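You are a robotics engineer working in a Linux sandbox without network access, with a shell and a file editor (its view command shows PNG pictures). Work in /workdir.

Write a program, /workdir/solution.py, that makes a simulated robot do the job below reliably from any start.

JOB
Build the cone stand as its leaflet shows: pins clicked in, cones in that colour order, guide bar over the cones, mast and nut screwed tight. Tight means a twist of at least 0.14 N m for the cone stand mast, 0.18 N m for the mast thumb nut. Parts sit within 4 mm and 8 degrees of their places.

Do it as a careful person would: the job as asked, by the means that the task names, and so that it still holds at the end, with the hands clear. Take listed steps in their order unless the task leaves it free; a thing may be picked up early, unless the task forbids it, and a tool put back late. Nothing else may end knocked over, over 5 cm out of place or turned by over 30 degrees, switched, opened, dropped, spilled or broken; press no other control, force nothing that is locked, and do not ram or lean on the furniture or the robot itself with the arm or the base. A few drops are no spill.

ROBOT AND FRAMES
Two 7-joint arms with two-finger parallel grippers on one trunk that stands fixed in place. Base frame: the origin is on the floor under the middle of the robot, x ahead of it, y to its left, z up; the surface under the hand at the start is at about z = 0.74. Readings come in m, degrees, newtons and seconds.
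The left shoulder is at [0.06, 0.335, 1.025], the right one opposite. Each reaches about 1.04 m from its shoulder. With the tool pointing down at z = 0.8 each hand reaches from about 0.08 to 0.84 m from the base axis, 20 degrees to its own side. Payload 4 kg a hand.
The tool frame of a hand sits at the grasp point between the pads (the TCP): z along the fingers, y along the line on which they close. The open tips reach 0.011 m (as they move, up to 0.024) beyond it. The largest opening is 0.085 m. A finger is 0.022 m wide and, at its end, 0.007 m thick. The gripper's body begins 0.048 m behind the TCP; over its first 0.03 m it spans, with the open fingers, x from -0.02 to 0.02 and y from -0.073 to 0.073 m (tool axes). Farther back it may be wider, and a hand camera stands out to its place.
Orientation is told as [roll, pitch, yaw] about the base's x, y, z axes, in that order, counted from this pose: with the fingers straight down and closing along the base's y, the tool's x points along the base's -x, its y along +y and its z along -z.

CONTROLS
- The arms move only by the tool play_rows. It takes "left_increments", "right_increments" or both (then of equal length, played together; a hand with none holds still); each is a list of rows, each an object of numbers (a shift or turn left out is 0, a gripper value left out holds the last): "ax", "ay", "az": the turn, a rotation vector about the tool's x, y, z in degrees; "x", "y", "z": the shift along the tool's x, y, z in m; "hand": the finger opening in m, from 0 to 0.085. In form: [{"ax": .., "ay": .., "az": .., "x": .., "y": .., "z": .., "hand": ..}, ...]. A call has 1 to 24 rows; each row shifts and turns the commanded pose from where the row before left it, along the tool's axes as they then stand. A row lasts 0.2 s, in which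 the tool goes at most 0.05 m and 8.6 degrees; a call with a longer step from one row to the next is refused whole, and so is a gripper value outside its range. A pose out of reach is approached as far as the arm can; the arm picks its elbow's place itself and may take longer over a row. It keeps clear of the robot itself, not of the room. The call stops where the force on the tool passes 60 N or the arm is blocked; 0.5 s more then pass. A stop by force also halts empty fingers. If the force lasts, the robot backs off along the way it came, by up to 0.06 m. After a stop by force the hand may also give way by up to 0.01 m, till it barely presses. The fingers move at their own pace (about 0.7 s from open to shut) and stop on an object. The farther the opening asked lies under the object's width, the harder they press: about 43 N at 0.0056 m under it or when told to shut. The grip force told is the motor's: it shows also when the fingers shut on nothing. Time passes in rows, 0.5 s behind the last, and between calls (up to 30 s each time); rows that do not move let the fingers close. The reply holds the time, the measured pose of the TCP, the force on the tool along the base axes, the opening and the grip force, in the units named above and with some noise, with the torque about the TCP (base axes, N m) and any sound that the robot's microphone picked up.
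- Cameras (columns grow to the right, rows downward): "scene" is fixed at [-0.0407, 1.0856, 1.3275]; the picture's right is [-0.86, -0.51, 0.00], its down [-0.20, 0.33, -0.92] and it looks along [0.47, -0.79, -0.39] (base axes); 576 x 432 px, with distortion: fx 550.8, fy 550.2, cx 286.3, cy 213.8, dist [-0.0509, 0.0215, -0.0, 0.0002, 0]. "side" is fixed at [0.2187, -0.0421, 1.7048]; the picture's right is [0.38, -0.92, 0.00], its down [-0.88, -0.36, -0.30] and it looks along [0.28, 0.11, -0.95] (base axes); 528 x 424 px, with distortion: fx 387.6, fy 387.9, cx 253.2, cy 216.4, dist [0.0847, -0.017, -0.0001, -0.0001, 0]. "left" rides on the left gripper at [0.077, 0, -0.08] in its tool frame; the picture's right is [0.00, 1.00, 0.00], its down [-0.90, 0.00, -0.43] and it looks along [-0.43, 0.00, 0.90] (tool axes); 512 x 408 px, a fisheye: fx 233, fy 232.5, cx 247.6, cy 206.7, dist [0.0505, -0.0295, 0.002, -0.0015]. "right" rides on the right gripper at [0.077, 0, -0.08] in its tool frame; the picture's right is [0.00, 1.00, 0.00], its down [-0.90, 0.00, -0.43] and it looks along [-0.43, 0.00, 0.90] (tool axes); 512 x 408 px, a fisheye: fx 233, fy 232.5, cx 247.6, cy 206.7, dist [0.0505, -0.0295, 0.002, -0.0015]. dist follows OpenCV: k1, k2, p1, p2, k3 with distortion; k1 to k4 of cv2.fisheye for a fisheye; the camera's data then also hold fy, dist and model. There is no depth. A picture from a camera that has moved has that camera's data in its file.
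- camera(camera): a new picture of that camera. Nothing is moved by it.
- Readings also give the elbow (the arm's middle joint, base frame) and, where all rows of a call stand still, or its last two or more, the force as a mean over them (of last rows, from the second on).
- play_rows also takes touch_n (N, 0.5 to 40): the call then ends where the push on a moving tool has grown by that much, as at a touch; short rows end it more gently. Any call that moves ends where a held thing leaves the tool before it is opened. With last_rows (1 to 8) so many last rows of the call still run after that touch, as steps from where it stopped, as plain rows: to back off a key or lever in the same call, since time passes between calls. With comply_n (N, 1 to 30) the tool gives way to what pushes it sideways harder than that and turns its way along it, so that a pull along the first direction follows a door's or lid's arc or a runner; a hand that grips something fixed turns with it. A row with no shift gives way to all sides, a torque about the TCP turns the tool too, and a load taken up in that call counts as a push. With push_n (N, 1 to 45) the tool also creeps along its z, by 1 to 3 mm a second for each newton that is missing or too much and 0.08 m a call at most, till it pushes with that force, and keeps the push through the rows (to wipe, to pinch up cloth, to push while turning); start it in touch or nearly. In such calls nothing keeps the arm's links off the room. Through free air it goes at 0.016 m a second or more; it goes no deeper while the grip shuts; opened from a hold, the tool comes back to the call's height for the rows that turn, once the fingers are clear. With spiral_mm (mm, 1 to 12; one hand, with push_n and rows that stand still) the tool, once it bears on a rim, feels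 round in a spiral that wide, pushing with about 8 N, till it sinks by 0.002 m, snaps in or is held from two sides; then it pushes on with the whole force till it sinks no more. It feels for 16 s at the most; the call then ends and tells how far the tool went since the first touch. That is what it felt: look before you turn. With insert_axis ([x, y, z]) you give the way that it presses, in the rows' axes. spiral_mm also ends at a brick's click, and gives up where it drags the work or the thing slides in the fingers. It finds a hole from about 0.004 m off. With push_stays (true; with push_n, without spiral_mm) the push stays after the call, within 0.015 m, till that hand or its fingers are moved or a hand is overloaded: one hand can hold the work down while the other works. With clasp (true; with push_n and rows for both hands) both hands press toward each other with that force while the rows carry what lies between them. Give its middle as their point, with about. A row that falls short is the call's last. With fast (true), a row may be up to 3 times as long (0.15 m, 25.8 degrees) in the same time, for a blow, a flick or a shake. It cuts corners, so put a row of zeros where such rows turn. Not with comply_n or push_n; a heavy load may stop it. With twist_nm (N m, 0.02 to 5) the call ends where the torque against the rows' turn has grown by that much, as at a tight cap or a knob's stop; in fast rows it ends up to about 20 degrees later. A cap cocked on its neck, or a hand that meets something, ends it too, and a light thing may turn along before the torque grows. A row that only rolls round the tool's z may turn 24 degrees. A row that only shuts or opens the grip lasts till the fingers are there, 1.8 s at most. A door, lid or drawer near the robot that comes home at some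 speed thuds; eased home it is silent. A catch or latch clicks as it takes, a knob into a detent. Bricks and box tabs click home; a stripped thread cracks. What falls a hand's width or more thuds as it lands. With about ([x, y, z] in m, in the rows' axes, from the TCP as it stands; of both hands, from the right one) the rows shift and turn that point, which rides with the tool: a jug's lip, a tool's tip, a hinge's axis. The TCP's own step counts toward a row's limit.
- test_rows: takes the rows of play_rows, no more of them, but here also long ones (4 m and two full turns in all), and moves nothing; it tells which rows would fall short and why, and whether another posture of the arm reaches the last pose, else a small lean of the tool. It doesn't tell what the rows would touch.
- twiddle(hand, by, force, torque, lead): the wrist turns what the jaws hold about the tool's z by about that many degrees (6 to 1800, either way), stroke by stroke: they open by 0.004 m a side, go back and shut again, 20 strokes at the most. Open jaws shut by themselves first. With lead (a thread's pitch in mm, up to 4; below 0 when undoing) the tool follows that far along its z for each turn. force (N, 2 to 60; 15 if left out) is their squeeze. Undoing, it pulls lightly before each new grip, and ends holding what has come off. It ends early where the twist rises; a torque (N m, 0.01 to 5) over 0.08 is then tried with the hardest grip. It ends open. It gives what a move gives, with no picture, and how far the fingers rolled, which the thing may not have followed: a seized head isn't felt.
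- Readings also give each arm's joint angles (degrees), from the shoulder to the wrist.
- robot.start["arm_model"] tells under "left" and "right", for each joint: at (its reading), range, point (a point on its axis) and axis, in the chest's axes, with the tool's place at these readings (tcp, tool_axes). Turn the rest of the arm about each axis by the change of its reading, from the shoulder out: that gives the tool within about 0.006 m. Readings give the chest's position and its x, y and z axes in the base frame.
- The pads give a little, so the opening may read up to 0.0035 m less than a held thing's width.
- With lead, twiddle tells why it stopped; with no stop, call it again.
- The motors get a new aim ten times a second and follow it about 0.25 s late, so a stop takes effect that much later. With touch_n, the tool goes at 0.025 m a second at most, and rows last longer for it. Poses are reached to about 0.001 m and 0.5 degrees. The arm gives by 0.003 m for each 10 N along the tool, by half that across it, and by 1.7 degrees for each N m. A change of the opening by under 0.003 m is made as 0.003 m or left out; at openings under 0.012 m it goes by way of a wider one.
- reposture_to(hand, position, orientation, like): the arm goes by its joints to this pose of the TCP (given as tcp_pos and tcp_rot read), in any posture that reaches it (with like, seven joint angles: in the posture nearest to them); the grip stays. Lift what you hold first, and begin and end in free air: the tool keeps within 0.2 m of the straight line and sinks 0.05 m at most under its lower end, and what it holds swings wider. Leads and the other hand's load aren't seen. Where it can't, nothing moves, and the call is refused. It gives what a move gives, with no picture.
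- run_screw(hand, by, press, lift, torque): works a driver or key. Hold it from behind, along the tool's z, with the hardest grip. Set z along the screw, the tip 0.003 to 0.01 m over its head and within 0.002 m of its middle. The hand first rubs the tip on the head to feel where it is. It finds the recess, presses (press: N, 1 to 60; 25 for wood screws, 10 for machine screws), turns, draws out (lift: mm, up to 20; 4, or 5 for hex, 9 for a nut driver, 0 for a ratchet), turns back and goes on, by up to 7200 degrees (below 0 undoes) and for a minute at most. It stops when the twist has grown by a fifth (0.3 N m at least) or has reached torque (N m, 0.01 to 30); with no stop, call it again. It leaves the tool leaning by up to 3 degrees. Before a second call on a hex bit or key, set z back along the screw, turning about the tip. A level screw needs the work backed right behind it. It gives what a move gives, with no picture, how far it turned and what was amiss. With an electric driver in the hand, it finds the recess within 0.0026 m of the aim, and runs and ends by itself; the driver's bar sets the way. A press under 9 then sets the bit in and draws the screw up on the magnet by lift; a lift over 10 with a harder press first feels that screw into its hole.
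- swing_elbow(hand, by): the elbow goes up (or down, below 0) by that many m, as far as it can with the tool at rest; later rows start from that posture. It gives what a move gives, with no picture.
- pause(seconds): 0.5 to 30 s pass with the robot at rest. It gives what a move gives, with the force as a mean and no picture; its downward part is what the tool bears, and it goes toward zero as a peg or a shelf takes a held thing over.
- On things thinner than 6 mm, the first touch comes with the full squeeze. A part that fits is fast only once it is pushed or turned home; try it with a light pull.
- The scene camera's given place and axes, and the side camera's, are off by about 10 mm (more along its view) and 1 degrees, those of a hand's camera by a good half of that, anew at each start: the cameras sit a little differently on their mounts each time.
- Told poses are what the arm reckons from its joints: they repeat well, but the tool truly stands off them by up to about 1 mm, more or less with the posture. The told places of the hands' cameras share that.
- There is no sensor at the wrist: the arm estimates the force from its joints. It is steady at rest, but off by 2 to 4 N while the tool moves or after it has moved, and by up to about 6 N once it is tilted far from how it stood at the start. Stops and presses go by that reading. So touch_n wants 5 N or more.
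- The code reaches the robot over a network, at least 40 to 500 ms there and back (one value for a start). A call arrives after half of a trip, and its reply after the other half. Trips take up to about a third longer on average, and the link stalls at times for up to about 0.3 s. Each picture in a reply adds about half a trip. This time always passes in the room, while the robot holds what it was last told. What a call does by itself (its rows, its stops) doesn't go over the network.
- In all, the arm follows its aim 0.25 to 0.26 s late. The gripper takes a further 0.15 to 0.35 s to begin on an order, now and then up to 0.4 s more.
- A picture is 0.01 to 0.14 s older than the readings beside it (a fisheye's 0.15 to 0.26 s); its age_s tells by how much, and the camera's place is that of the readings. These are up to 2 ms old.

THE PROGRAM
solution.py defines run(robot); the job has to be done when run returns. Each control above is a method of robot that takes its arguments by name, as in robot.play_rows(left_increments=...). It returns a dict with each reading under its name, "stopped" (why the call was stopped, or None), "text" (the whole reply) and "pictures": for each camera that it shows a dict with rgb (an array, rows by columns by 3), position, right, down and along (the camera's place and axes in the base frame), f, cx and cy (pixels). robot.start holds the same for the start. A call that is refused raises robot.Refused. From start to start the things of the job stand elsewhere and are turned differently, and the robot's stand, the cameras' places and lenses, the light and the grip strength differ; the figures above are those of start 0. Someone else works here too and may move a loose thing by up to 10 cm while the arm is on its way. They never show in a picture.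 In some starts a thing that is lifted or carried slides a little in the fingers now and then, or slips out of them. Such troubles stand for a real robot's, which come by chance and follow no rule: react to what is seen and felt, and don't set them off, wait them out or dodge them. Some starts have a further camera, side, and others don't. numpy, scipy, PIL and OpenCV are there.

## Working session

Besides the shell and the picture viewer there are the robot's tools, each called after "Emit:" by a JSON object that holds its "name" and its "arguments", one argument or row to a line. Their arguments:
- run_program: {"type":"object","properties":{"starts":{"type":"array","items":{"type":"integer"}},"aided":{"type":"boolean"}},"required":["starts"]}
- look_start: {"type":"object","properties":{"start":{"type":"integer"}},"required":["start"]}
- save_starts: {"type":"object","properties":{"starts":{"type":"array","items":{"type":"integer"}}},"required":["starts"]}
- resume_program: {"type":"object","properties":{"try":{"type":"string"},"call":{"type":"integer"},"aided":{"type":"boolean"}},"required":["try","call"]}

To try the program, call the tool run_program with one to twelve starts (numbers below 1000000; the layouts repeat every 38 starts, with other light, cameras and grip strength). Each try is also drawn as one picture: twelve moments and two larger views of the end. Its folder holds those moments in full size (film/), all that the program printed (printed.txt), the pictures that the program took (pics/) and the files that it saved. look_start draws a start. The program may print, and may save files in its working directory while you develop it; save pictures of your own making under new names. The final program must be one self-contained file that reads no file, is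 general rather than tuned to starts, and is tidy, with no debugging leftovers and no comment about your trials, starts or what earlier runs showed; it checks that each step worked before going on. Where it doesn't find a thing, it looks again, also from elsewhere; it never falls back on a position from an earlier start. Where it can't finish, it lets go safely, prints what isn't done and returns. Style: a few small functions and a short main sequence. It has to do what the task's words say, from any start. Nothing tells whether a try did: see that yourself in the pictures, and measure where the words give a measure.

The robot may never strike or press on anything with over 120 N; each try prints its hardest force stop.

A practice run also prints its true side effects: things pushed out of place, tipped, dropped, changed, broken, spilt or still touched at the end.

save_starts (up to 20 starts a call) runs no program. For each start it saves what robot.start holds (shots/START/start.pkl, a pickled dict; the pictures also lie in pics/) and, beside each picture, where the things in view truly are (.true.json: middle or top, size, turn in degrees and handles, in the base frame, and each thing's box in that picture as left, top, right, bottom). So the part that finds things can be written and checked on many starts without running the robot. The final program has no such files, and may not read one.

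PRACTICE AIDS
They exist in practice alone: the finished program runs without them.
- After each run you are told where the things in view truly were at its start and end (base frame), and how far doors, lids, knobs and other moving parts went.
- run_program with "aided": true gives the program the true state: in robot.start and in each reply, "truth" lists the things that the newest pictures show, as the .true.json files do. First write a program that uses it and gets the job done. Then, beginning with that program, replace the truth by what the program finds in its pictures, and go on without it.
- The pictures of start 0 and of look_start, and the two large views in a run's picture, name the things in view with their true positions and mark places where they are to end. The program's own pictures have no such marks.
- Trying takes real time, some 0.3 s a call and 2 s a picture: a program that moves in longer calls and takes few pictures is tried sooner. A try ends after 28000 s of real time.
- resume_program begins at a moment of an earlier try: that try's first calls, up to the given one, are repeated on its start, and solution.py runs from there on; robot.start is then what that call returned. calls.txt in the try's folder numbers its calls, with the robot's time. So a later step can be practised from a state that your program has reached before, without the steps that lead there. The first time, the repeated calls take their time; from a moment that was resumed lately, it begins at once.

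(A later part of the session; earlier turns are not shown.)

```bash
cd /workdir; ls; ls src; wc -l src/*; grep -nE 'peck|spiral|rim|see|gripped' runs/043_start118/log.txt | head -80
```

```text
build.sh
dev
old
pics
py
runs
shots
solution.py
src
start0
tmp
truth.py
10_head.py
20_things.py
30_hand.py
40_eyes.py
40_truth.py
45_scene.py
50_plan.py
60_job.py
90_dev.py
   37 src/10_head.py
  130 src/20_things.py
  168 src/30_hand.py
  268 src/40_eyes.py
   70 src/40_truth.py
  154 src/45_scene.py
  232 src/50_plan.py
  462 src/60_job.py
   36 src/90_dev.py
 1557 total
24:[126]    see block True 76 0.96 [-0.638  0.168 -0.     0.29  -0.   ] [-0.4, -1.3, 0.5]
26:[127]    see block True 77 0.96 [-0.304  0.087 -0.     0.127 -0.   ] [-0.3, -1.3, 0.4]
27:[140] v20 gripped mast: off [ 1.4  0.3 -0. ] tilt 0 w 0.0096
30:[145]    see base True 84 0.88 [ 0.048  1.195 -0.     0.108 -0.   ] [-0.4, 0.6, 0.5]
32:[145] rim 10.5
33:[145] peck 0 [ 0.45  -0.182  4.859]
34:[145] peck 1 [-1.293  0.502  4.959]
35:[145] peck 2 [ 0.25  -1.182  4.859]
36:[145] peck 3 [1.425 1.525 4.946]
37:[145] peck 4 [0.067 0.972 4.8  ]
38:[145] peck 5 [ 1.627 -0.574  4.746]
39:[145] peck 6 [0.014 1.537 4.913]
40:[145] peck 7 [-0.602 -1.982  4.873]
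41:[145] peck 8 [2.125 1.108 4.859]
42:[145] peck 9 [-2.195  1.101  4.859]
43:[145] peck 10 [ 1.584 -2.087  4.873]
44:[145] peck 11 [0.211 2.103 4.759]
45:[145] peck 12 [-1.295 -0.682  5.146]
46:[145] peck 13 [ 2.543 -0.019  4.786]
47:[145] peck 14 [-1.022  1.679  4.719]
48:[145] peck 15 [ 0.018 -2.911  4.773]
49:[145] peck 16 [2.134 2.114 4.686]
50:[145] peck 17 [-3.257  0.415  3.859]
51:[145] peck 18 [ 2.043 -2.002  4.673]
52:[145] peck 19 [-0.057  2.898  4.673]
53:[145] peck 20 [-2.308 -2.537  4.786]
54:[145] peck 21 [3.299 0.884 4.6  ]
55:[145] peck 22 [-2.529  2.225  4.759]
56:[145] peck 23 [ 1.059 -3.064  4.627]
57:[145] peck 24 [1.652 2.918 5.059]
58:[145] peck 25 [-2.745 -0.269  3.101]
59:[145] peck 26 [ 2.732 -1.289  4.759]
60:[145] peck 27 [-1.53   3.542  4.846]
61:[145] peck 28 [-1.173 -3.559  4.713]
62:[145] peck 29 [3.807 2.419 4.646]
63:[145] peck 30 [-3.659  1.831  4.546]
64:[145] peck 31 [ 1.819 -3.294  4.759]
65:[145] peck 32 [0.531 4.41  4.659]
66:[145] peck 33 [-3.028 -3.343  4.713]
67:[145] peck 34 [ 4.327 -0.057  4.632]
68:[145] peck 35 [-2.986  2.919  4.627]
69:[145] spiral [-4.887  1.388 -0.319] stopped in row 2 (left hand): it sank and bears again, or is held from two sides; the commanded pose is now the measured one
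75:[288]    see base True 87 0.85 [ 0.37   1.278 -0.     0.252  0.   ] [0.4, 1.1, 0.0]
77:[288] rim 4.6
78:[288] peck 0 [ 1.173 -0.29   3.694]
79:[288] peck 1 [0.029 1.114 0.407]
80:[288] peck 2 [-0.232 -0.972  5.107]
81:[288] peck 3 [0.789 0.565 3.634]
82:[288] peck 4 [-1.536  0.258  4.953]
83:[288] peck 5 [ 0.855 -0.162  3.767]
84:[288] peck 6 [-0.833  2.325  4.98 ]
85:[288] peck 7 [-1.232 -2.059  4.848]
86:[288] peck 8 [1.596 0.587 4.84 ]
87:[288] peck 9 [-1.963  0.663  4.721]
88:[288] peck 10 [ 1.343 -2.581  5.107]
89:[288] peck 11 [0.467 3.625 5.18 ]
90:[288] peck 12 [-2.085 -1.326  4.934]
91:[288] peck 13 [ 2.609 -0.311  5.021]
92:[288] peck 14 [-1.993  2.457  4.767]
93:[288] peck 15 [-0.754 -2.616  4.807]
94:[288] peck 16 [2.575 1.943 4.748]
95:[288] peck 17 [-2.966  0.496  4.894]
96:[288] peck 18 [ 1.739 -2.131  3.367]
97:[288] peck 19 [0.323 2.326 4.767]
98:[288] peck 20 [-0.834 -1.975  4.88 ]
99:[288] peck 21 [2.697 0.217 4.567]
100:[288] peck 22 [-2.827  1.993  4.607]
101:[288] peck 23 [ 1.105 -0.795 -0.593]
102:[288] peck 24 [1.211 3.124 4.494]
103:[288] peck 25 [-3.158 -1.084  4.38 ]
104:[288] peck 26 [ 3.498 -1.763  4.48 ]
105:[288] peck 27 [-0.875  3.046  4.38 ]
106:[288] peck 28 [-0.574 -3.138  4.648]
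107:[288] peck 29 [3.06  1.623 4.38 ]
108:[288] peck 30 [-3.44   1.023  4.28 ]
109:[288] peck 31 [ 2.004 -3.196  4.307]
110:[288] peck 32 [0.623 4.112 4.307]
111:[288] peck 33 [-3.233 -2.828  4.194]
112:[288] peck 34 [ 4.698 -0.08   4.194]
113:[288] peck 35 [-2.402  2.72   4.294]
```

```bash
cd /workdir; cat src/10_head* src/20_things* src/30_hand*
```

```text
"""Builds the cone stand: mast, pins, holders, cones, guide bar and nut, in the leaflet's order.

Lengths are in metres and angles in degrees. A pose is (x, y, z, heading, lean). That of a thing is
taken at its foot, and it stands upright at lean 0. That of a hand is taken between the pad ends; its
camera is on the side of the heading, and the fingers lean that way. The jaws close along a level line.
"""
from collections import namedtuple
from contextlib import suppress
from itertools import permutations, product

import cv2
import numpy as np
from scipy.sparse.csgraph import dijkstra
from scipy.spatial.transform import Rotation

TABLE = 0.74
UP = np.array([0, 0, 1.0, 0, 0])


class Setback(Exception):
    """A step went wrong and may be tried again after a new look."""


def axes(heading, lean=0.0):
    """The forward, left and up axes of a pose, as columns."""
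    heading, lean = np.broadcast_arrays(np.radians(heading), np.radians(lean))
    out = np.stack([np.cos(heading), np.sin(heading), 0 * heading], -1)
    cos, sin = np.cos(lean)[..., None], np.sin(lean)[..., None]
    forward, up = out * cos + UP[:3] * sin, UP[:3] * cos - out * sin
    return np.stack([forward, np.cross(up, forward), up], -1)


def spaced(start, end, step):
    count = np.ceil(np.linalg.norm(np.subtract(end, start)) / step)
    return np.linspace(start, end, int(count) + 1)


# ---------------------------------------------------------------- the kit

def disc(z0, z1, r0, r1=None):
    return 0, 0, 0, 0, z0, z1, r0, r1 or r0


def box(x, y, length, width, z0, z1, corner=1):
    return x, y, length / 2 - corner, width / 2 - corner, z0, z1, corner, corner


COLOURS = ["orange", "teal", "pink"]
SHAPES = {kind: np.array(slabs) / 1000 for kind, slabs in {
    "table": [box(0, 0, 4000, 4000, -100, 0)],
    "base": [box(0, 0, 206, 114.5, 4.5, 16, corner=12.5)],
    "block": [box(0, 0, 190, 44, 2, 25, corner=5)],
    "mast": [disc(12, 38, 12), disc(38, 195, 5), disc(195, 200, 9), disc(200, 226, 3)],
    "pin": [disc(10, 79, 6.3), disc(0, 10, 4)],
    "holder": [disc(1, 5, 26.5), disc(5, 42, 12.3), disc(42, 45, 10)],
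    "bar": [disc(1, 11.5, 10.7), box(30, 0, 60, 12.6, 1, 9), box(60, 0, 16.4, 160, 0, 9)],
    "nut": [disc(4, 15, 11.6)],
    "leaflet": [box(96 + 11 * step, 220, 196 - 22 * step, 880, 38 * step, 38 * step + 38) for step in range(7)],
    # The leaflet's two dark red pictures, up its slope and to the left.
    "print": [box(222, 150, 24, 86, 0, 1), box(63, -102, 38, 123, 0, 1, corner=6),
              box(34, -102, 40, 123, 0, 1, corner=6)],
    **dict.fromkeys(COLOURS, [disc(4.5, 82.5, 25.4, 16.6), disc(0, 4.5, 26.5), disc(82.5, 98, 13, 11)])}.items()}
MAST_HOLE = (0, 0.0385)
PIN_HOLES = [(-0.07, -0.0215), (0, -0.0215), (0.07, -0.0215)]
BLOCK_SEATS = {"mast": [(0.07, 0, 0.016)], "pin": [(0.015, 0, 0.016), (-0.03, 0, 0.016), (-0.075, 0, 0.016)]}
LEAFLET_LEAN = 60.3
DRAWN_CONES = [(0.043, 0.121, 0), (0.042, 0.101, 0), (0.038, 0.083, 0)]  # on the leaflet, in the order of PIN_HOLES

# The height of the foot and the lean of a part that lies on its side.
LYING = {"mast": (0.012, 91), "pin": (0.006, 90), "holder": (0.026, 110.5), "nut": (0.0125, 90),
         **dict.fromkeys(COLOURS, (0.0263, 96.6))}
ATTITUDES = {"bar": [(0, 0)], **{kind: [lying, (0, 0)] for kind, lying in LYING.items()}}

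# Leans of the hand against an upright part, each with a cost. The steep ones serve for fallen parts.
LEANS = {0: 0, 15: 0.5, 25: 1.3, 35: 2.5, 45: 4, 55: 6, 65: 9}
STEEP_LEANS = {55: 0, 90: 0, -90: 0, -40: 0.5, 65: 0.5, 45: 0.5, -50: 1, -25: 1,
               **dict.fromkeys((75, 105, 120, 135, 150, -65, -77, -105, -120, -135), 1.5)}

# Places to take a part, best first: its width there and the height of the pads' lowest edge on it.
# Studs are taken low, so that they don't pivot in the fingers while they feel for their holes.
GRIPS = {"mast": [(0.010, low) for low in (0.041, 0.048, 0.056)],
         "pin": [(0.012, low) for low in (0.032, 0.046, 0.060)],
         "holder": [(0.025, 0.024)], "nut": [(0.025, 0.0015)], **dict.fromkeys(COLOURS, [(0.022, 0.088)])}
LYING_GRIPS = {"mast": [(0.010, low) for low in (0.045, 0.065, 0.09, 0.125, 0.16)],
               "pin": [(0.012, low) for low in (0.032, 0.018, 0.046, 0.060, 0.004)],
               "holder": [(0.025, 0.015), (0.025, 0.025)], "nut": [(0.025, -0.002)],
               **dict.fromkeys(COLOURS, [(0.043, 0.035), (0.022, 0.085), (0.038, 0.056), (0.047, 0.014)])}
COLLAR = (0.018, 0.186)


def outline_distance(slab, local, z):
    """Level distance from points in a thing's own frame to a slab's outline at height z; inside is below 0."""
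    x, y, half_length, half_width, z0, z1, r0, r1 = slab
    dx, dy = abs(local[..., 0] - x) - half_length, abs(local[..., 1] - y) - half_width
    radius = r0 + (r1 - r0) * np.clip((z - z0) / max(z1 - z0, 1e-9), 0, 1)
    return np.hypot(np.maximum(dx, 0), np.maximum(dy, 0)) + np.minimum(np.maximum(dx, dy), 0) - radius


def rim(slab, step, least):
    """Points round a slab without its rounding, at height 0, and the outward direction at each."""
    x, y, half_length, half_width, _, _, radius, _ = slab
    corners = np.repeat([(1, -1), (1, 1), (-1, 1), (-1, -1), (1, -1)], 2, axis=0)[1:] * (half_length, half_width)
    knots = np.c_[corners, np.arange(9) // 2 * np.pi / 2 * radius]
    arcs = np.r_[0, np.cumsum(np.linalg.norm(np.diff(knots, axis=0), axis=1))]
    along = np.linspace(0, arcs[-1], max(int(arcs[-1] / step), least), endpoint=False)
    dx, dy, turn = (np.interp(along, arcs, column) for column in knots.T)
    return np.c_[x + dx, y + dy, 0 * dx], axes(np.degrees(turn / radius))[..., 0]


def rings(slab, step, rise, least):
    """Closed lines of points round a slab, from its foot to its top."""
    inner, ways = rim(slab, step, least)
    z, radius = np.linspace(slab[[4, 6]], slab[[5, 7]], int((slab[5] - slab[4]) / rise) + 2).T[..., None, None]
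    return inner + radius * ways + z * UP[:3]


def core(slabs):
    """Points a little under the sides of the slabs."""
    return np.concatenate([np.concatenate(rings(slab * [1, 1, 1, 1, 1, 1, 0.7, 0.7], 0.02, 0.01, 6)) for slab in slabs])


class Thing:
    def __init__(self, kind, pose=None, seat=None):
        self.kind, self.slabs, self.height = kind, SHAPES[kind], SHAPES[kind][:, 5].max()
        self.pose = np.array(np.zeros(5) if pose is None else pose, float)
        self.seat = seat  # the thing that it sits in, and its place there
        self.home = None  # where it was first found
        self.laid = np.zeros(3)  # the way that its top pointed when a hand put it down
        self.lost, self.held, self.fallen, self.turned = pose is None and not seat, False, False, 0

    def root(self):
        return self.seat[0] if self.seat else self

    def place(self, x, y, z=0.0, turn=0.0):
        """The pose of something that stands at (x, y, z) of this thing's frame."""
        return self.pose + np.r_[axes(*self.pose[3:]) @ [x, y, z], turn, 0]

    def local(self, points):
        return (points - self.pose[:3]) @ axes(*self.pose[3:])

    def distance(self, points):
        local = self.local(points)
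        z = local[..., 2]
        return np.min([np.hypot(np.maximum(outline_distance(slab, local, z), 0), z - np.clip(z, slab[4], slab[5]))
                       for slab in self.slabs], axis=0)

    def world(self, local):
        return self.pose[:3] + local @ axes(*self.pose[3:]).T

    def skin(self):
        """Points all over its sides, in its own frame."""
        return np.concatenate([np.concatenate(rings(slab, 0.02, 0.015, 8)) for slab in self.slabs])

    def flipped(self):
        """Its pose when turned end over end."""
        return np.r_[self.world(UP[:3] * self.height), self.pose[3] + 180, 180 - self.pose[4]]

    def lying(self):
        return abs(self.pose[4]) > 45

    def top(self):
        return self.pose[2] + (self.slabs[:, 6].max() if self.lying() else self.height)


TABLE_TOP = Thing("table", UP * TABLE)


# ---------------------------------------------------------------- the hands

PAD = 0.012  # from the TCP to the middle of the pad ends
UPPER_ARM, FOREARM, HAND_LENGTH = 0.4208, 0.3143, 0.3095 + PAD
PAD_BALLS = 20

# How a hand holds a part: where the pad ends are from its foot (forward, left, up), the hand's lean
# while the part is upright, the part's width, the hand's heading less the part's if that matters,
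# and how wide the jaws open round it.
Hold = namedtuple("Hold", "offset lean width turn opening")


def tool_axes(poses):
    return axes(poses[..., 3], poses[..., 4]) * [1, -1, -1]


def hand_balls(opening):
    """Balls (x, y, z, radius) in the tool's axes that fill the hand; the pads come first."""
    gap = 500 * opening
    rods = [((x, side * (gap + 5), 6), (x, side * (gap + 5), -22), 5) for side in (-1, 1) for x in (-6, 6)]
    links = [(gap + 14, -34), (gap + 26, -40), (53 + gap / 4, -76), (32, -100), (14, -80), (gap + 14, -34)]
    rods += [((x, side * a[0], a[1]), (x, side * b[0], b[1]), 10)
             for side in (-1, 1) for x in (-9, 9) for a, b in zip(links, links[1:])]
    rods += [((0, -22, z), (0, 22, z), 19) for z in (-80, -100)]
    rods += [((0, 0, -130), (0, 0, -160), 41), ((0, 0, -190), (0, 0, -330), 47)]
    rods += [((-52, -8, z), (-52, 8, z), 17) for z in (-124, -146)]
    rods += [((77, 0, -113), (84, 0, -116), 19), ((70, 0, -122), (40, 0, -134), 14)]
    rods += [((x, -36, -171), (x, 36, -171), 17) for x in (50, 68)]
    return np.array([[*point, radius] for a, b, radius in rods for point in spaced(a, b, 1.4 * radius)]) / 1000


def row(shift=(0, 0, 0), turn=(0, 0, 0)):
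    return dict(zip(("x", "y", "z", "ax", "ay", "az"), np.round([*shift, *turn], 6).tolist()))


class Hand:
    def __init__(self, robot, name):
        self.robot, self.name = robot, name
        self.side = 1 if name == "left" else -1
        self.shoulder = np.array([0.06, 0.335 * self.side, 1.025])
        self.rest = np.array([0.43, 0.53 * self.side, 1.09, 0, 0])
        self.held, self.hold, self.mount = None, None, np.zeros(6)
        self.hover = 1.08  # the height at which its last way through free air ended
        self.read(robot.start)

    def read(self, reply):
        self.reply = reply
        self.axes = Rotation.from_euler("xyz", reply[self.name + "_tcp_rot"], degrees=True).as_matrix() * [-1, 1, -1]
        self.tcp = np.array(reply[self.name + "_tcp_pos"])
        self.force = np.array(reply[self.name + "_contact_force"])
        self.opening = reply[self.name + "_grip_width"]
        self.joints = reply[self.name + "_joint angles"]
        heading = np.degrees(np.arctan2(self.axes[0, 1], -self.axes[1, 1]))
        wound = self.bearing(self.tcp) - self.side * self.joints[6]
        lean = np.degrees(np.arctan2(self.axes[2, 0], -self.axes[2, 2]))
        self.pose = np.r_[self.tcp + PAD * self.axes[:, 2], heading + 360 * round((wound - heading) / 360), lean]
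        if self.held:
            turn, tilt = self.hold.turn or 0, lean - self.hold.lean
            foot = self.pose[:3] - axes(heading, tilt) @ self.hold.offset
            self.held.pose = np.r_[foot, heading - turn, tilt * np.cos(np.radians(turn))]

    def take(self, thing, hold):
        """Notes how the thing, where it is now, lies in the shut fingers."""
        tilt = thing.pose[4] * np.cos(np.radians(thing.pose[3] - self.pose[3]))
        offset = (self.pose[:3] - thing.pose[:3]) @ axes(self.pose[3], tilt) * [1, 0, 1]
        self.held, self.hold = thing, hold._replace(offset=offset, lean=self.pose[4] - tilt)
        thing.seat, thing.held, thing.laid = None, True, np.zeros(3)
        self.read(self.reply)

    def bearing(self, points):
        return np.degrees(np.arctan2(points[..., 1] - self.shoulder[1], points[..., 0] - self.shoulder[0]))

    def strain(self, poses):
        """How near the arm, elbow up, is to the end of its reach or of a joint, or to upright; 1 is the end."""
        tool = tool_axes(poses)
        wrist = poses[..., :3] - HAND_LENGTH * tool[..., 2]
        length = np.linalg.norm(wrist - self.shoulder, axis=-1)
        slope = np.degrees(np.arcsin((wrist[..., 2] - self.shoulder[2]) / length))
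        upper, fore = (np.degrees(np.arccos(np.clip((length ** 2 + a ** 2 - b ** 2) / (2 * length * a), -1, 1)))
                       for a, b in ((UPPER_ARM, FOREARM), (FOREARM, UPPER_ARM)))
        seen = np.swapaxes(axes(self.bearing(wrist), slope - fore), -1, -2) @ tool
        swivel, bend, roll = np.degrees([np.arctan2(seen[..., 1, 2], -seen[..., 2, 2]),
                                         np.arccos(np.clip(seen[..., 0, 2], -1, 1)),
                                         np.arctan2(seen[..., 0, 1], seen[..., 0, 0])])
        roll = roll + 360 * np.round((poses[..., 3] - self.bearing(wrist) - roll) / 360)
        return np.max([abs(length - 0.498) / 0.218, (slope + upper - 30) / 52,
                       abs(swivel) / 130, abs(bend - 64) / 48, abs(roll) / 166], axis=0)

    def play(self, rows, **options):
        """Plays the rows and tells why they were stopped, if so."""
        for first in range(0, len(rows), 24):
            try:
                self.read(self.robot.play_rows(**{self.name + "_increments": rows[first:first + 24]}, **options))
            except self.robot.Refused as refusal:
                raise Setback(f"a move of the {self.name} hand was refused: {refusal}") from refusal
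            stopped = self.reply["stopped"]
            if stopped and not options: note("STOPPED", self.reply["time"], stopped, self.pose, self.force)  # dev
            if self.held and (self.opening < self.hold.width / 2 or "left the tool" in (stopped or "")):
                thing = self.let_go()
                thing.lost = True
                raise Setback(f"the {thing.kind} slipped out of the fingers")
            if stopped:
                return stopped
        return None

    def move(self, *poses, step=0.04, **options):
        rows, last, tcp, tool = [], self.pose, self.tcp, self.axes
        for pose in poses:
            count = int(max(np.linalg.norm(pose[:3] - last[:3]) / step, np.linalg.norm(pose[3:] - last[3:]) / 7.8)) + 1
            for between in np.linspace(last, pose, count + 1)[1:]:
                new_tool = tool_axes(between)
                new_tcp = between[:3] - PAD * new_tool[:, 2]
                rows.append(row((new_tcp - tcp) @ tool, Rotation.from_matrix(tool.T @ new_tool).as_rotvec(degrees=True)))
                tcp, tool = new_tcp, new_tool
            last = pose
        return self.play(rows, **options)

    def go(self, *poses, within=0.003):
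        """Moves through free air and makes sure that the hand arrives."""
        for _ in range(3):
            stopped = self.move(*poses)
            off, turned = np.linalg.norm(self.pose[:3] - poses[-1][:3]), abs(self.pose[3:] - poses[-1][3:]).max()
            if stopped or off > 0.015 or turned > 5:
                note("HELD UP", stopped, self.pose, poses[-1], self.joints, [l for l in self.reply['text'].splitlines() if 'reach' in l])  # dev
                raise Setback(f"the {self.name} hand was held up on its way")
            if off < within and turned < 1000 * within:
                return
            poses = poses[-1:]

    def shift(self, *shifts, **options):
        return self.play([row(np.array(shift) @ self.axes) for shift in shifts], **options)

    def rise_to(self, z):
        if self.pose[2] < z - 0.001:
            self.shift(*np.diff(spaced(self.pose[2], z, 0.02))[:, None] * UP[:3])

    def lower(self, pose, touch=7):
        """Goes down to the pose till it touches something, and tells how far above it the hand is."""
        stopped = self.move(pose, step=0.005, touch_n=touch)
        left = self.pose[2] - pose[2]
        if left > 0.0015 and not stopped:
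            self.shift(UP[:3] * left)
        return left

    def let_go(self):
        thing, self.held = self.held, None
        thing.held = False
        return thing

    def grip(self, opening):
        self.play([{"hand": float(opening)}])

    def twisted(self):
        """Whether the shoulder or the wrist has flipped, or the elbow has swung far out of the arm's upright plane."""
        plane = axes(self.bearing(self.pose[:3] - HAND_LENGTH * self.axes[:, 2]))
        aside = (self.reply[self.name + "_elbow"] - self.shoulder) @ plane[:, 1]
        return min(self.joints[1], self.joints[5]) < 0 or abs(aside) > 0.12

    def untwist(self):
        """At the resting pose, brings the arm into its plain posture."""
        aside = -self.side * float(self.bearing(self.rest))
        try:
            self.read(self.robot.reposture_to(hand=self.name, position=(self.rest + PAD * UP)[:3].tolist(),
                                              orientation=[0, 0, 180], like=[aside, 15, 0, 80, 0, 85, -aside]))
        except self.robot.Refused:
            self.read(self.robot.swing_elbow(hand=self.name, by=0.3))
```

```bash
cd /workdir; cat src/60_job.py
```

```text
# ---------------------------------------------------------------- the steps

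SURVEY = np.array([(0.47, 0.18, 1.07, -160, 0), (0.52, 0.16, 1.07, -90, 15), (0.47, 0.22, 1.07, -20, 5),
                   (0.66, 0.16, 1.07, -10, 25), (0.55, 0.12, 1.07, 75, 15)])


class Job:
    def __init__(self, robot):
        self.hands = [Hand(robot, "left"), Hand(robot, "right")]
        self.scene = Scene(robot, self.hands)
        self.tried = []  # the hands and leans taken so far in this step
        self.random, self.aside = np.random.default_rng(0), 0  # to look from elsewhere for what wasn't found

    def way(self, hand, goal):
        balls = laden_balls(hand.pose, hand.opening, hand.held)
        return route(hand, hand.pose, goal, balls, self.scene.known(but=hand.held))

    def travel(self, hand, goal):
        """Brings a hand to a pose, with the other hand out of the way."""
        for other in self.hands:
            if other is not hand and np.linalg.norm(other.pose[:3] - other.rest[:3]) > 0.05:
                self.park(other)
        if hand.twisted() and not hand.held:
            self.park(hand)
        poses = self.way(hand, goal)
        if poses is None:
            raise Setback(f"the {hand.name} hand finds no clear way")
        hand.go(*poses)
        hand.hover = goal[2]

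    def park(self, hand):
        aside = np.r_[hand.rest[:3], hand.pose[3:]]
        for goal in (aside, hand.rest)[::1 if hand.twisted() else -1]:
            poses = self.way(hand, goal)
            if poses is not None:
                hand.move(*poses)
                break
        if np.linalg.norm(hand.pose[:3] - hand.rest[:3]) > 0.1:
            raise Setback(f"the {hand.name} hand can't get out of the way")
        if hand.twisted():
            note("UNTWIST", hand.name, hand.joints)  # dev
            hand.untwist()
            note("   ->", hand.joints, hand.pose)  # dev

    def survey(self):
        """Looks over the table from high up till all the kit is found, and at what has fallen from close by."""
        views = []
        for _ in range(2):
            for hand in sorted(self.hands, key=lambda hand: -np.linalg.norm(hand.pose[:3] - hand.rest[:3])):
                for pose in [] if hand.held else (SURVEY + self.aside) * [1, hand.side, 1, hand.side, 1]:
                    if hand.strain(pose) < 1:
                        self.travel(hand, pose)
                        views.append(self.scene.look(hand, "survey"))
            missing = self.scene.take_stock(views)
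            if not missing:
                break
            self.aside = self.random.uniform((-0.03, -0.05, -0.08, -20, 0), (0.08, 0.15, 0, 20, 0))
        else:
            raise Setback(f"the {missing[0].kind} is nowhere to be seen")
        self.aside = 0
        for thing in self.scene.loose():
            if thing.fallen:
                self.scene.measure_fallen(thing, self.look_round(thing), views)
        note("stock", [(t.kind, error(t)) for t in self.scene.known()])  # dev
        return views

    def look_round(self, thing):
        """Pictures of a thing from close by and from all sides, by both hands."""
        views, middle = [], thing.world(UP[:3] * thing.height / 2)
        for hand in [hand for hand in self.hands if not hand.held]:
            for turn in (120, 40, -40, -120):
                poses = np.array([np.r_[middle[:2] + back * (hand.shoulder[:2] - middle[:2]), z,
                                        hand.bearing(middle) + turn * hand.side, 0]
                                  for back in np.arange(0, 0.4, 0.04) for z in (0.86, 0.9, 0.94)])
                clear = clearance(poses, hand_balls(hand.opening), self.scene.known())
                for pose in poses[(hand.strain(poses) < 0.97) & (clear > 0.03)][:1]:
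                    if self.way(hand, pose) is not None:
                        self.travel(hand, pose)
                        views.append(self.scene.look(hand, "calibrate"))
        return views

    def prepare(self):
        """Finds the kit, and from close views of the base how the cameras truly sit."""
        for hand in self.hands:
            hand.go(np.r_[hand.pose[:2], 1.08, hand.pose[3:]])
        self.scene.calibrate(self.survey() + self.look_round(self.scene.base))
        note("mounts", np.array(self.scene.mounts) * [57, 57, 57, 1e3, 1e3, 1e3], self.scene.cone_order)  # dev

    def confirm(self, hand, thing):
        gone = self.scene.confirm(self.scene.look(hand, "confirm " + thing.kind), thing.root())
        if gone:
            raise Setback(f"the {gone[0].kind} has been moved")

    def pick(self, hand, thing, hold, heading):
        """Takes the thing and lifts it clear of its seat."""
        self.tried.append((hand, hold.lean))
        pose = hand_pose(thing.pose, hold, heading)
        self.travel(hand, pose + UP * max(over(thing, pose), min(TRAVEL - pose[2], 0.1)))
        hand.grip(hold.opening)
        self.confirm(hand, thing)
        pose = hand_pose(thing.pose, hold, heading)
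        hand.go(pose + UP * over(thing, pose), within=0.001)
        self.confirm(hand, thing)
        if hold.turn is not None or thing.lying():
            heading += (thing.pose[3] - heading + 90) % 180 - 90
        pose = hand_pose(thing.pose, hold, heading)
        if hand.lower(pose + UP * 0.001, touch=8) > 0.004:
            raise Setback(f"the fingers met something at the {thing.kind}")
        hand.go(pose, within=0.0008)
        hand.grip(0)
        if not -0.004 < hand.opening - hold.width < 0.003:
            note("opening", hand.opening)  # dev
            if thing.seat and hand.opening < hold.width / 2:
                thing.seat, thing.lost = None, True
            raise Setback(f"the fingers missed the {thing.kind}")
        hand.take(thing, hold)
        self.scene.look(hand, "gripped")  # dev
        hand.move(pose + UP * 0.015, step=0.008)
        hand.go(pose + UP * 0.04)
        self.scene.look(hand, "lifted")  # dev

    def fetch(self, thing, goal, rise):
        """Picks the thing up so that it can be taken to the goal, if need be by way of a better place on the table."""
        for _ in range(5):
            others = self.scene.known(but=thing)
            takes = list(grasps(self.hands, thing, others, self.tried))
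            cost, hand, hold, heading = plan_transfer(thing, takes, goal, rise, others)
            awkward = cost + 20 * (thing.fallen and thing.kind not in BLOCK_SEATS)
            relay_cost, spot, first = plan_relay(self.hands, thing, takes if awkward > 12 else [], goal, rise, others)
            if relay_cost + 5 < awkward:
                note("relay", thing.kind, round(cost, 1), round(relay_cost, 1), spot, first[0].name, first[1].offset, first[1].lean, first[2])  # dev
                self.pick(first[0], thing, *first[1:])
                self.set_down(first[0], spot)
                self.tried = []
            elif cost < np.inf:
                note("plan", thing.kind, round(cost, 1), hand.name, hold.offset[2].round(3), hold.lean, heading, hand.joints)  # dev
                self.pick(hand, thing, hold, heading)
                return hand
            elif not self.push_free(thing):
                break
        raise Setback(f"no hand can bring the {thing.kind}")

    def push_free(self, thing):
        """Pushes a fallen thing out of a tight spot and looks where it lies then. Tells if there was a way to."""
        stroke = thing.fallen and plan_push(self.hands, thing, self.scene.known(but=thing))
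        if not stroke:
            return False
        hand, start, end = stroke
        note("push", thing.kind, thing.pose, hand.name, start, end)  # dev
        hand.grip(0)
        self.travel(hand, start + UP * 0.06)
        hand.go(start + UP * 0.02, within=0.001)
        if hand.lower(start) < 0.004:
            hand.move(np.r_[end[:2], start[2:]], step=0.005, touch_n=7)
        note("pushed", hand.pose, hand.reply["stopped"])  # dev
        self.scene.look(hand, "fitted pushed")  # dev
        hand.go(hand.pose + UP * 0.06)
        thing.lost = True
        self.survey()
        return True

    def carry(self, hand, goal, rise):
        """Brings the held thing to so far over the goal, and tells the heading that it took for it."""
        others = self.scene.known(but=hand.held)
        headings, costs = rate_headings(hand, Thing(hand.held.kind, goal), hand.hold, rise, others)
        for i in np.argsort(costs + abs(headings - hand.pose[3]) / 200)[:4]:
            pose = hand_pose(goal, hand.hold, headings[i]) + UP * rise
            if costs[i] < np.inf and self.way(hand, pose) is not None:
                self.travel(hand, pose)
                return headings[i]
        raise Setback(f"the {hand.name} hand can't bring the {hand.held.kind} to its place")

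    def set_down(self, hand, spot):
        """Puts the held thing on the table, and looks where it has come to rest."""
        pose = hand_pose(spot, hand.hold, self.carry(hand, spot, 0.06))
        hand.go(pose + UP * 0.03)
        self.scene.look(hand, "lowering")  # dev
        hand.lower(pose - UP * 0.008)
        note("set down", round((hand.pose[2] - pose[2]) * 1000, 1))  # dev
        thing = hand.held
        self.release(hand)
        self.scene.look(hand, "fitted down")  # dev
        thing.pose, thing.laid = spot.copy(), axes(*spot[3:])[:, 2]
        thing.fallen, thing.lost = thing.lying(), thing.lying() and thing.kind != "nut"
        self.survey()

    def put_aside(self, hand):
        """Puts the held thing on a free spot, upright if the grip allows; a mast or pin is laid down."""
        thing, others = hand.held, self.scene.known(but=hand.held)
        attitudes = [*ATTITUDES[thing.kind][::-1], (thing.height, 180)]
        if thing.kind in BLOCK_SEATS:
            attitudes = [(LYING[thing.kind][0], min(max(69 - hand.hold.lean, 51 + hand.hold.lean), 90))]
        for (z, lean), heading in product(attitudes, range(0, 360, 45)):
            for spot in free_spots(thing, (TABLE + z, heading, lean), others):
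                if (rate_headings(hand, Thing(thing.kind, spot), hand.hold, 0.06, others)[1] < 9).any():
                    return self.set_down(hand, spot)

    def release(self, hand):
        thing = hand.let_go()
        hand.grip(hand.hold.opening)
        hand.go(hand.pose + UP * over(thing, hand.pose))

    def feel_rim(self, hand, seated, rim, aside):
        """Sets the held part down just beside its seat, and tells how much higher than thought the hand is then."""
        beside = seated + np.r_[aside, rim, 0, 0]
        hand.go(beside + UP * 0.008)
        higher = hand.lower(beside - UP * 0.012) - 0.012
        note("rim", round(higher * 1000, 1))  # dev
        if higher < -0.009:
            raise Setback(f"the {hand.held.kind} doesn't meet its seat")
        return higher

    def peck(self, hand, aim, rim, count, spacing):
        """Lowers the held part where it meets its seat, and further to each side till it sinks in. Tells if it did."""
        depth = np.clip(rim / 2, 0.0028, 0.008)
        for number in range(count):
            spot = aim + np.r_[spacing * np.sqrt(number) * axes(137.5 * number)[:, 0], 0, 0]
            hand.rise_to(aim[2] + 0.005)
            hand.go(spot + UP * 0.005, within=0.0008)
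            hand.lower(spot - UP * (rim + 0.008))
            if 0.0004 < aim[2] - hand.pose[2] < depth:
                hand.lower(spot - UP * (rim + 0.008), touch=10)
            note("peck", number, (hand.pose - aim)[:3] * 1000)  # dev
            if aim[2] - hand.pose[2] > depth:
                return True
        return False

    def spiral(self, hand, aim):
        """Slides the held stud round on the base till it sinks in. Tells if it did."""
        hand.rise_to(aim[2] + 0.005)
        hand.go(aim + UP * 0.005)
        hand.lower(aim - UP * 0.012)
        hand.play([{}] * 2, push_n=8, spiral_mm=6, insert_axis=(-hand.axes[2]).tolist())
        note("spiral", (hand.pose - aim)[:3] * 1000, hand.reply["stopped"])  # dev
        return aim[2] - hand.pose[2] > 0.0042

    def find_hole(self, hand, seated, rim):
        """Feels the held stud into its hole in the base, and rights the part if it has pivoted in the fingers."""
        inward = self.scene.base.pose[:2] - seated[:2]
        aim = seated + UP * (rim + self.feel_rim(hand, seated, rim, 0.008 * inward / np.linalg.norm(inward)))
        if not (self.peck(hand, aim, 0.005, 36, 0.0007) or self.spiral(hand, aim)):
            raise Setback(f"the {hand.held.kind} doesn't find its hole")
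        ahead = axes(seated[3])[:, 0]
        pivoted = (seated - hand.pose)[:3] @ ahead
        if abs(pivoted) > 0.002:
            hand.shift(ahead * (pivoted - 0.002 * np.sign(pivoted)))

    def slip_on(self, hand, seated, rim):
        """Lowers the held part all the way over its post."""
        if rim < 0.01:
            seated = seated + UP * self.feel_rim(hand, seated, rim, 0.006 * axes(seated[3])[:2, 1])
        if not self.peck(hand, seated + UP * rim, rim, *((12, 0.0022) if rim > 0.05 else (40, 0.0007))):
            raise Setback(f"the {hand.held.kind} doesn't find its post")
        for touch in (8, 12):
            if hand.pose[2] > seated[2] + 0.002:
                hand.lower(np.r_[(seated if rim > 0.05 else hand.pose)[:2], seated[2] - 0.009, seated[3:]], touch)
                note("deeper", touch, (hand.pose - seated)[:3] * 1000)  # dev
        if hand.pose[2] > seated[2] + 0.007:
            raise Setback(f"the {hand.held.kind} doesn't go down on its post")
        if hand.held.kind == "nut" and hand.pose[2] < seated[2] - 0.003:
            hand.held.pose = hand.held.flipped()
            hand.take(hand.held, hand.hold)
            raise Setback("the nut is upside down, for its thread doesn't catch")

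    def press(self, hand, most):
        """Presses down till something snaps in or the hand has sunk so far, and eases off. Tells if it snapped."""
        start, pressed = hand.pose.copy(), np.zeros(3)
        for _ in range(22):
            shift = np.r_[start[:2] - hand.pose[:2], -0.003]
            hand.shift(shift, np.zeros(3))
            pressed += shift
            snapped = "snap" in hand.reply["text"]
            if snapped or hand.force[2] > 48 or hand.pose[2] < start[2] - most:
                break
        note("click", snapped, (hand.pose - start)[:3] * 1000, hand.force)  # dev
        hand.shift(*[(UP[:3] * (hand.pose[2] - start[2]) - pressed) / 2] * 2)
        return snapped

    def press_top(self, hand, pin):
        """Clicks a pin in with the lowest edge of the shut fingertips, for it has slid between them."""
        heading, lean = hand.pose[3:]
        behind = 0.011 * (np.sin(np.radians(lean)) - np.sign(round(lean)) * np.cos(np.radians(lean)))
        pose = np.r_[pin.pose[:3] - behind * axes(heading)[:, 0], heading, lean] + UP * (pin.height + pad_corner(lean))
        hand.go(pose + UP * 0.02, within=0.001)
        hand.grip(0)
        met = hand.lower(pose - UP * 0.006) > 0.003
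        note("top", met, (hand.pose - pose)[:3] * 1000)  # dev
        home = met and (self.press(hand, 0.012) or hand.pose[2] < pose[2] + 0.002)
        hand.go(pose + UP * 0.02)
        if not home:
            pin.seat, pin.lost = None, True
            raise Setback("the pin doesn't click in")

    def fit(self, kind, hole, z, rim):
        """Puts a part of this kind on its seat, z over the table, which it meets so much higher, and lets go."""
        base = self.scene.base
        seat, rise = (*hole, z, -90), rim + 0.014
        for thing in self.scene.loose():
            fell_into_place = np.linalg.norm((thing.pose - base.place(*seat))[:3]) < 0.008
            if thing.kind == kind and kind not in BLOCK_SEATS and fell_into_place:
                return self.scene.seat(thing, seat)
        hand = next((hand for hand in self.hands if hand.held), None)
        hand = hand or self.fetch(self.scene.next_part(kind), base.place(*seat), rise)
        thing, heading = hand.held, self.carry(hand, base.place(*seat), rise)
        self.confirm(hand, base)
        note("   joints", hand.pose, hand.joints)  # dev
        seated = hand_pose(base.place(*seat), hand.hold, heading)
        if kind in ("mast", "pin"):
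            self.find_hole(hand, seated, rim)
        else:
            self.slip_on(hand, seated, rim)
        home = kind != "pin" or self.press(hand, 0.01)
        self.scene.look(hand, "seated")  # dev
        self.release(hand)
        self.scene.seat(thing, seat)
        if not home:
            self.press_top(hand, thing)
        self.scene.look(hand, "fitted " + kind)  # dev

    def plan_strokes(self, thing, width, low):
        """The hand, hold and first and last heading for the longest strokes round an upright part."""
        others = [other for other in self.scene.known(but=thing) if other.kind != "bar"]
        for lean, least in ((0, 120), (10, 100), (18, 90), (25, 80), (32, 50)):
            for hand in sorted(self.hands, key=lambda hand: np.linalg.norm(hand.shoulder - thing.pose[:3])):
                hold = hold_at(thing, width, low, lean)
                headings, costs = rate_headings(hand, thing, hold, 0, others)
                headings = headings[(costs < 4) & (abs(headings - hand.bearing(thing.pose)) < 145)]
                longest = max(np.split(headings, np.flatnonzero(np.diff(headings) > 10) + 1), key=len)
                if len(longest) and longest[-1] - longest[0] >= least:
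                    return hand, hold, longest[-1], longest[0]
        raise Setback(f"no hand can turn the {thing.kind}")

    def screw(self, kind, grip, degrees, pitch, tight):
        """Turns the part in strokes till it has gone so many degrees in all; if tight, till its twist stops it."""
        thing = self.scene.fitted(kind)
        hand, hold, first, last = self.plan_strokes(thing, *grip)
        note("strokes", hand.name, hold.lean, first, last, hand.joints)  # dev
        middle = hand_pose(thing.pose, hold, (first + last) / 2)
        self.travel(hand, middle + UP * over(thing, middle))
        hand.grip(hold.width + 0.012)
        self.confirm(hand, thing)
        if hand.lower(hand_pose(thing.pose, hold, middle[3])) > 0.004:
            raise Setback(f"the fingers met something at the {kind}")
        stops = 0
        while (stops < 2 and thing.turned < degrees + 900) if tight else thing.turned < degrees - 10:
            start = hand_pose(thing.pose, hold, first) - UP * pitch * min(thing.turned, degrees) / 360
            hand.go(start, within=0.001)
            hand.grip(0)
            if abs(hand.opening - hold.width) > 0.004:
                raise Setback(f"the fingers missed the {kind}")
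            ending = tight and thing.turned > degrees - 60
            sweep = min(first - last, max(degrees - 50 - thing.turned, 60) if tight else degrees - thing.turned)
            count = int(sweep / (5 if ending else 8.4 if hold.lean else 20)) + 1
            stroke = [row(turn=-sweep / count * tool_axes(start)[2])] * count
            stopped = hand.play(stroke, about=[0, 0, PAD], twist_nm=0.3)
            done = first - hand.pose[3]
            thing.turned += done
            note("  stroke", round(thing.turned), round(done), hand.opening, hand.reply[hand.name + "_grasp_force"], hand.reply[hand.name + "_torque"], bool(stopped), "crack" in hand.reply["text"], hand.joints)  # dev
            stops = stops + 1 if stopped and thing.turned > degrees else 0
            hand.grip(hold.width + 0.012)
            if not hold.lean and done > 20:
                hand.play([row(turn=[0, 0, -done / count])] * count)
        hand.go(np.r_[hand.pose[:3], middle[3:]])
        hand.go(hand.pose + UP * over(thing, hand.pose))
        self.scene.look(hand, "stroke")  # dev
        if tight and stops < 2:
            raise Setback(f"the {kind} doesn't get tight")

    def square_bar(self):
        """Shuts the jaws round the bar's stem where it should lie, which turns it over the cones."""
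        bar = self.scene.fitted("bar")
        options = []
        for hand in self.hands:
            for lean in (0, 15, 25, 35):
                for hold in (bar_hold(True, lean, 0), bar_hold(True, lean, 180)):
                    headings, costs = rate_headings(hand, bar, hold, 0.035, self.scene.known(but=bar))
                    options += [(cost + LEANS[lean], hand, hand_pose(bar.pose, hold, heading))
                                for heading, cost in zip(headings, costs) if cost < np.inf]
        if not options:
            raise Setback("no hand can reach the guide bar")
        _, hand, pose = min(options, key=lambda option: option[0])
        note("square", hand.name, pose)  # dev
        self.travel(hand, pose + UP * 0.035)
        hand.grip(0.045)
        self.scene.look(hand, "square")  # dev
        if hand.lower(pose) > 0.004:
            raise Setback("the fingers met something at the guide bar")
        hand.go(pose, within=0.0006)
        hand.grip(0)
        hand.grip(0.03)
        hand.go(pose + UP * 0.035)
        self.scene.look(hand, "squared")  # dev

    def inspect(self):
        """Looks whether the cones and the bar still sit in their places."""
        missing = self.scene.missed([self.scene.fitted(kind) for kind in (*COLOURS, "bar")], self.survey())
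        if missing:
            raise Setback(f"the {missing[0].kind} isn't in its place")

    def back_off(self, hand):
        if not hand.held and hand.opening < 0.06:
            hand.grip(max(hand.opening, 0.01) + 0.012)
        hand.rise_to(hand.hover)

    def recover(self, failures):
        """After a setback, gets the hands clear, finds what was lost, and puts a held part down for a new grip."""
        for hand in self.hands:
            self.back_off(hand)
        for thing in self.scene.loose():
            thing.lost = thing.fallen
        self.survey()
        for hand in self.hands:
            if hand.held and (hand.held.kind not in BLOCK_SEATS or failures > 1):
                self.put_aside(hand)

    def attempt(self, step, *args):
        self.tried = []
        for failures in range(7):
            try:
                if failures:
                    self.recover(failures)
                return step(*args)
            except Setback as setback:
                note("SETBACK", setback, [hand.joints for hand in self.hands])  # dev
                reason = str(setback)
        raise Setback(reason)

    def withdraw(self):
        """Puts down whatever is held and takes the hands away from the work."""
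        for action in (self.back_off, lambda hand: hand.held and self.put_aside(hand), self.park):
            for hand in self.hands:
                with suppress(Setback):
                    action(hand)


def steps(job):
    yield "finding the kit", job.prepare
    yield "setting the mast in", job.fit, "mast", MAST_HOLE, 0.011, 0.005
    yield "screwing the mast tight", job.screw, "mast", COLLAR, 1450, 0.00125, True
    for number, hole in enumerate(PIN_HOLES, 1):
        yield f"pin {number}", job.fit, "pin", hole, 0.006, 0.010
    for number, hole in enumerate(PIN_HOLES, 1):
        yield f"holder {number}", job.fit, "holder", hole, 0.016, 0.070
    for colour, hole in zip(job.scene.cone_order, PIN_HOLES):
        yield f"the {colour} cone", job.fit, colour, hole, 0.021, 0.065
    yield "the guide bar", job.fit, "bar", MAST_HOLE, 0.206, 0.026
    yield "setting the nut on", job.fit, "nut", MAST_HOLE, 0.224, 0.008
    yield "running the nut down", job.screw, "nut", GRIPS["nut"][0], 2040, 0.001, False
    yield "turning the bar over the cones", job.square_bar
    yield "screwing the nut tight", job.screw, "nut", GRIPS["nut"][0], 2190, 0.001, True
    yield "the last look", job.inspect


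def run(robot):
    job = Job(robot)
    remaining = steps(job)
    for name, *step in remaining:
        try:
            job.attempt(*step)
        except Setback as setback:
            print(f"Stopped because {setback}. Not done:", ", ".join([name, *(later[0] for later in remaining)]))
    job.withdraw()
```

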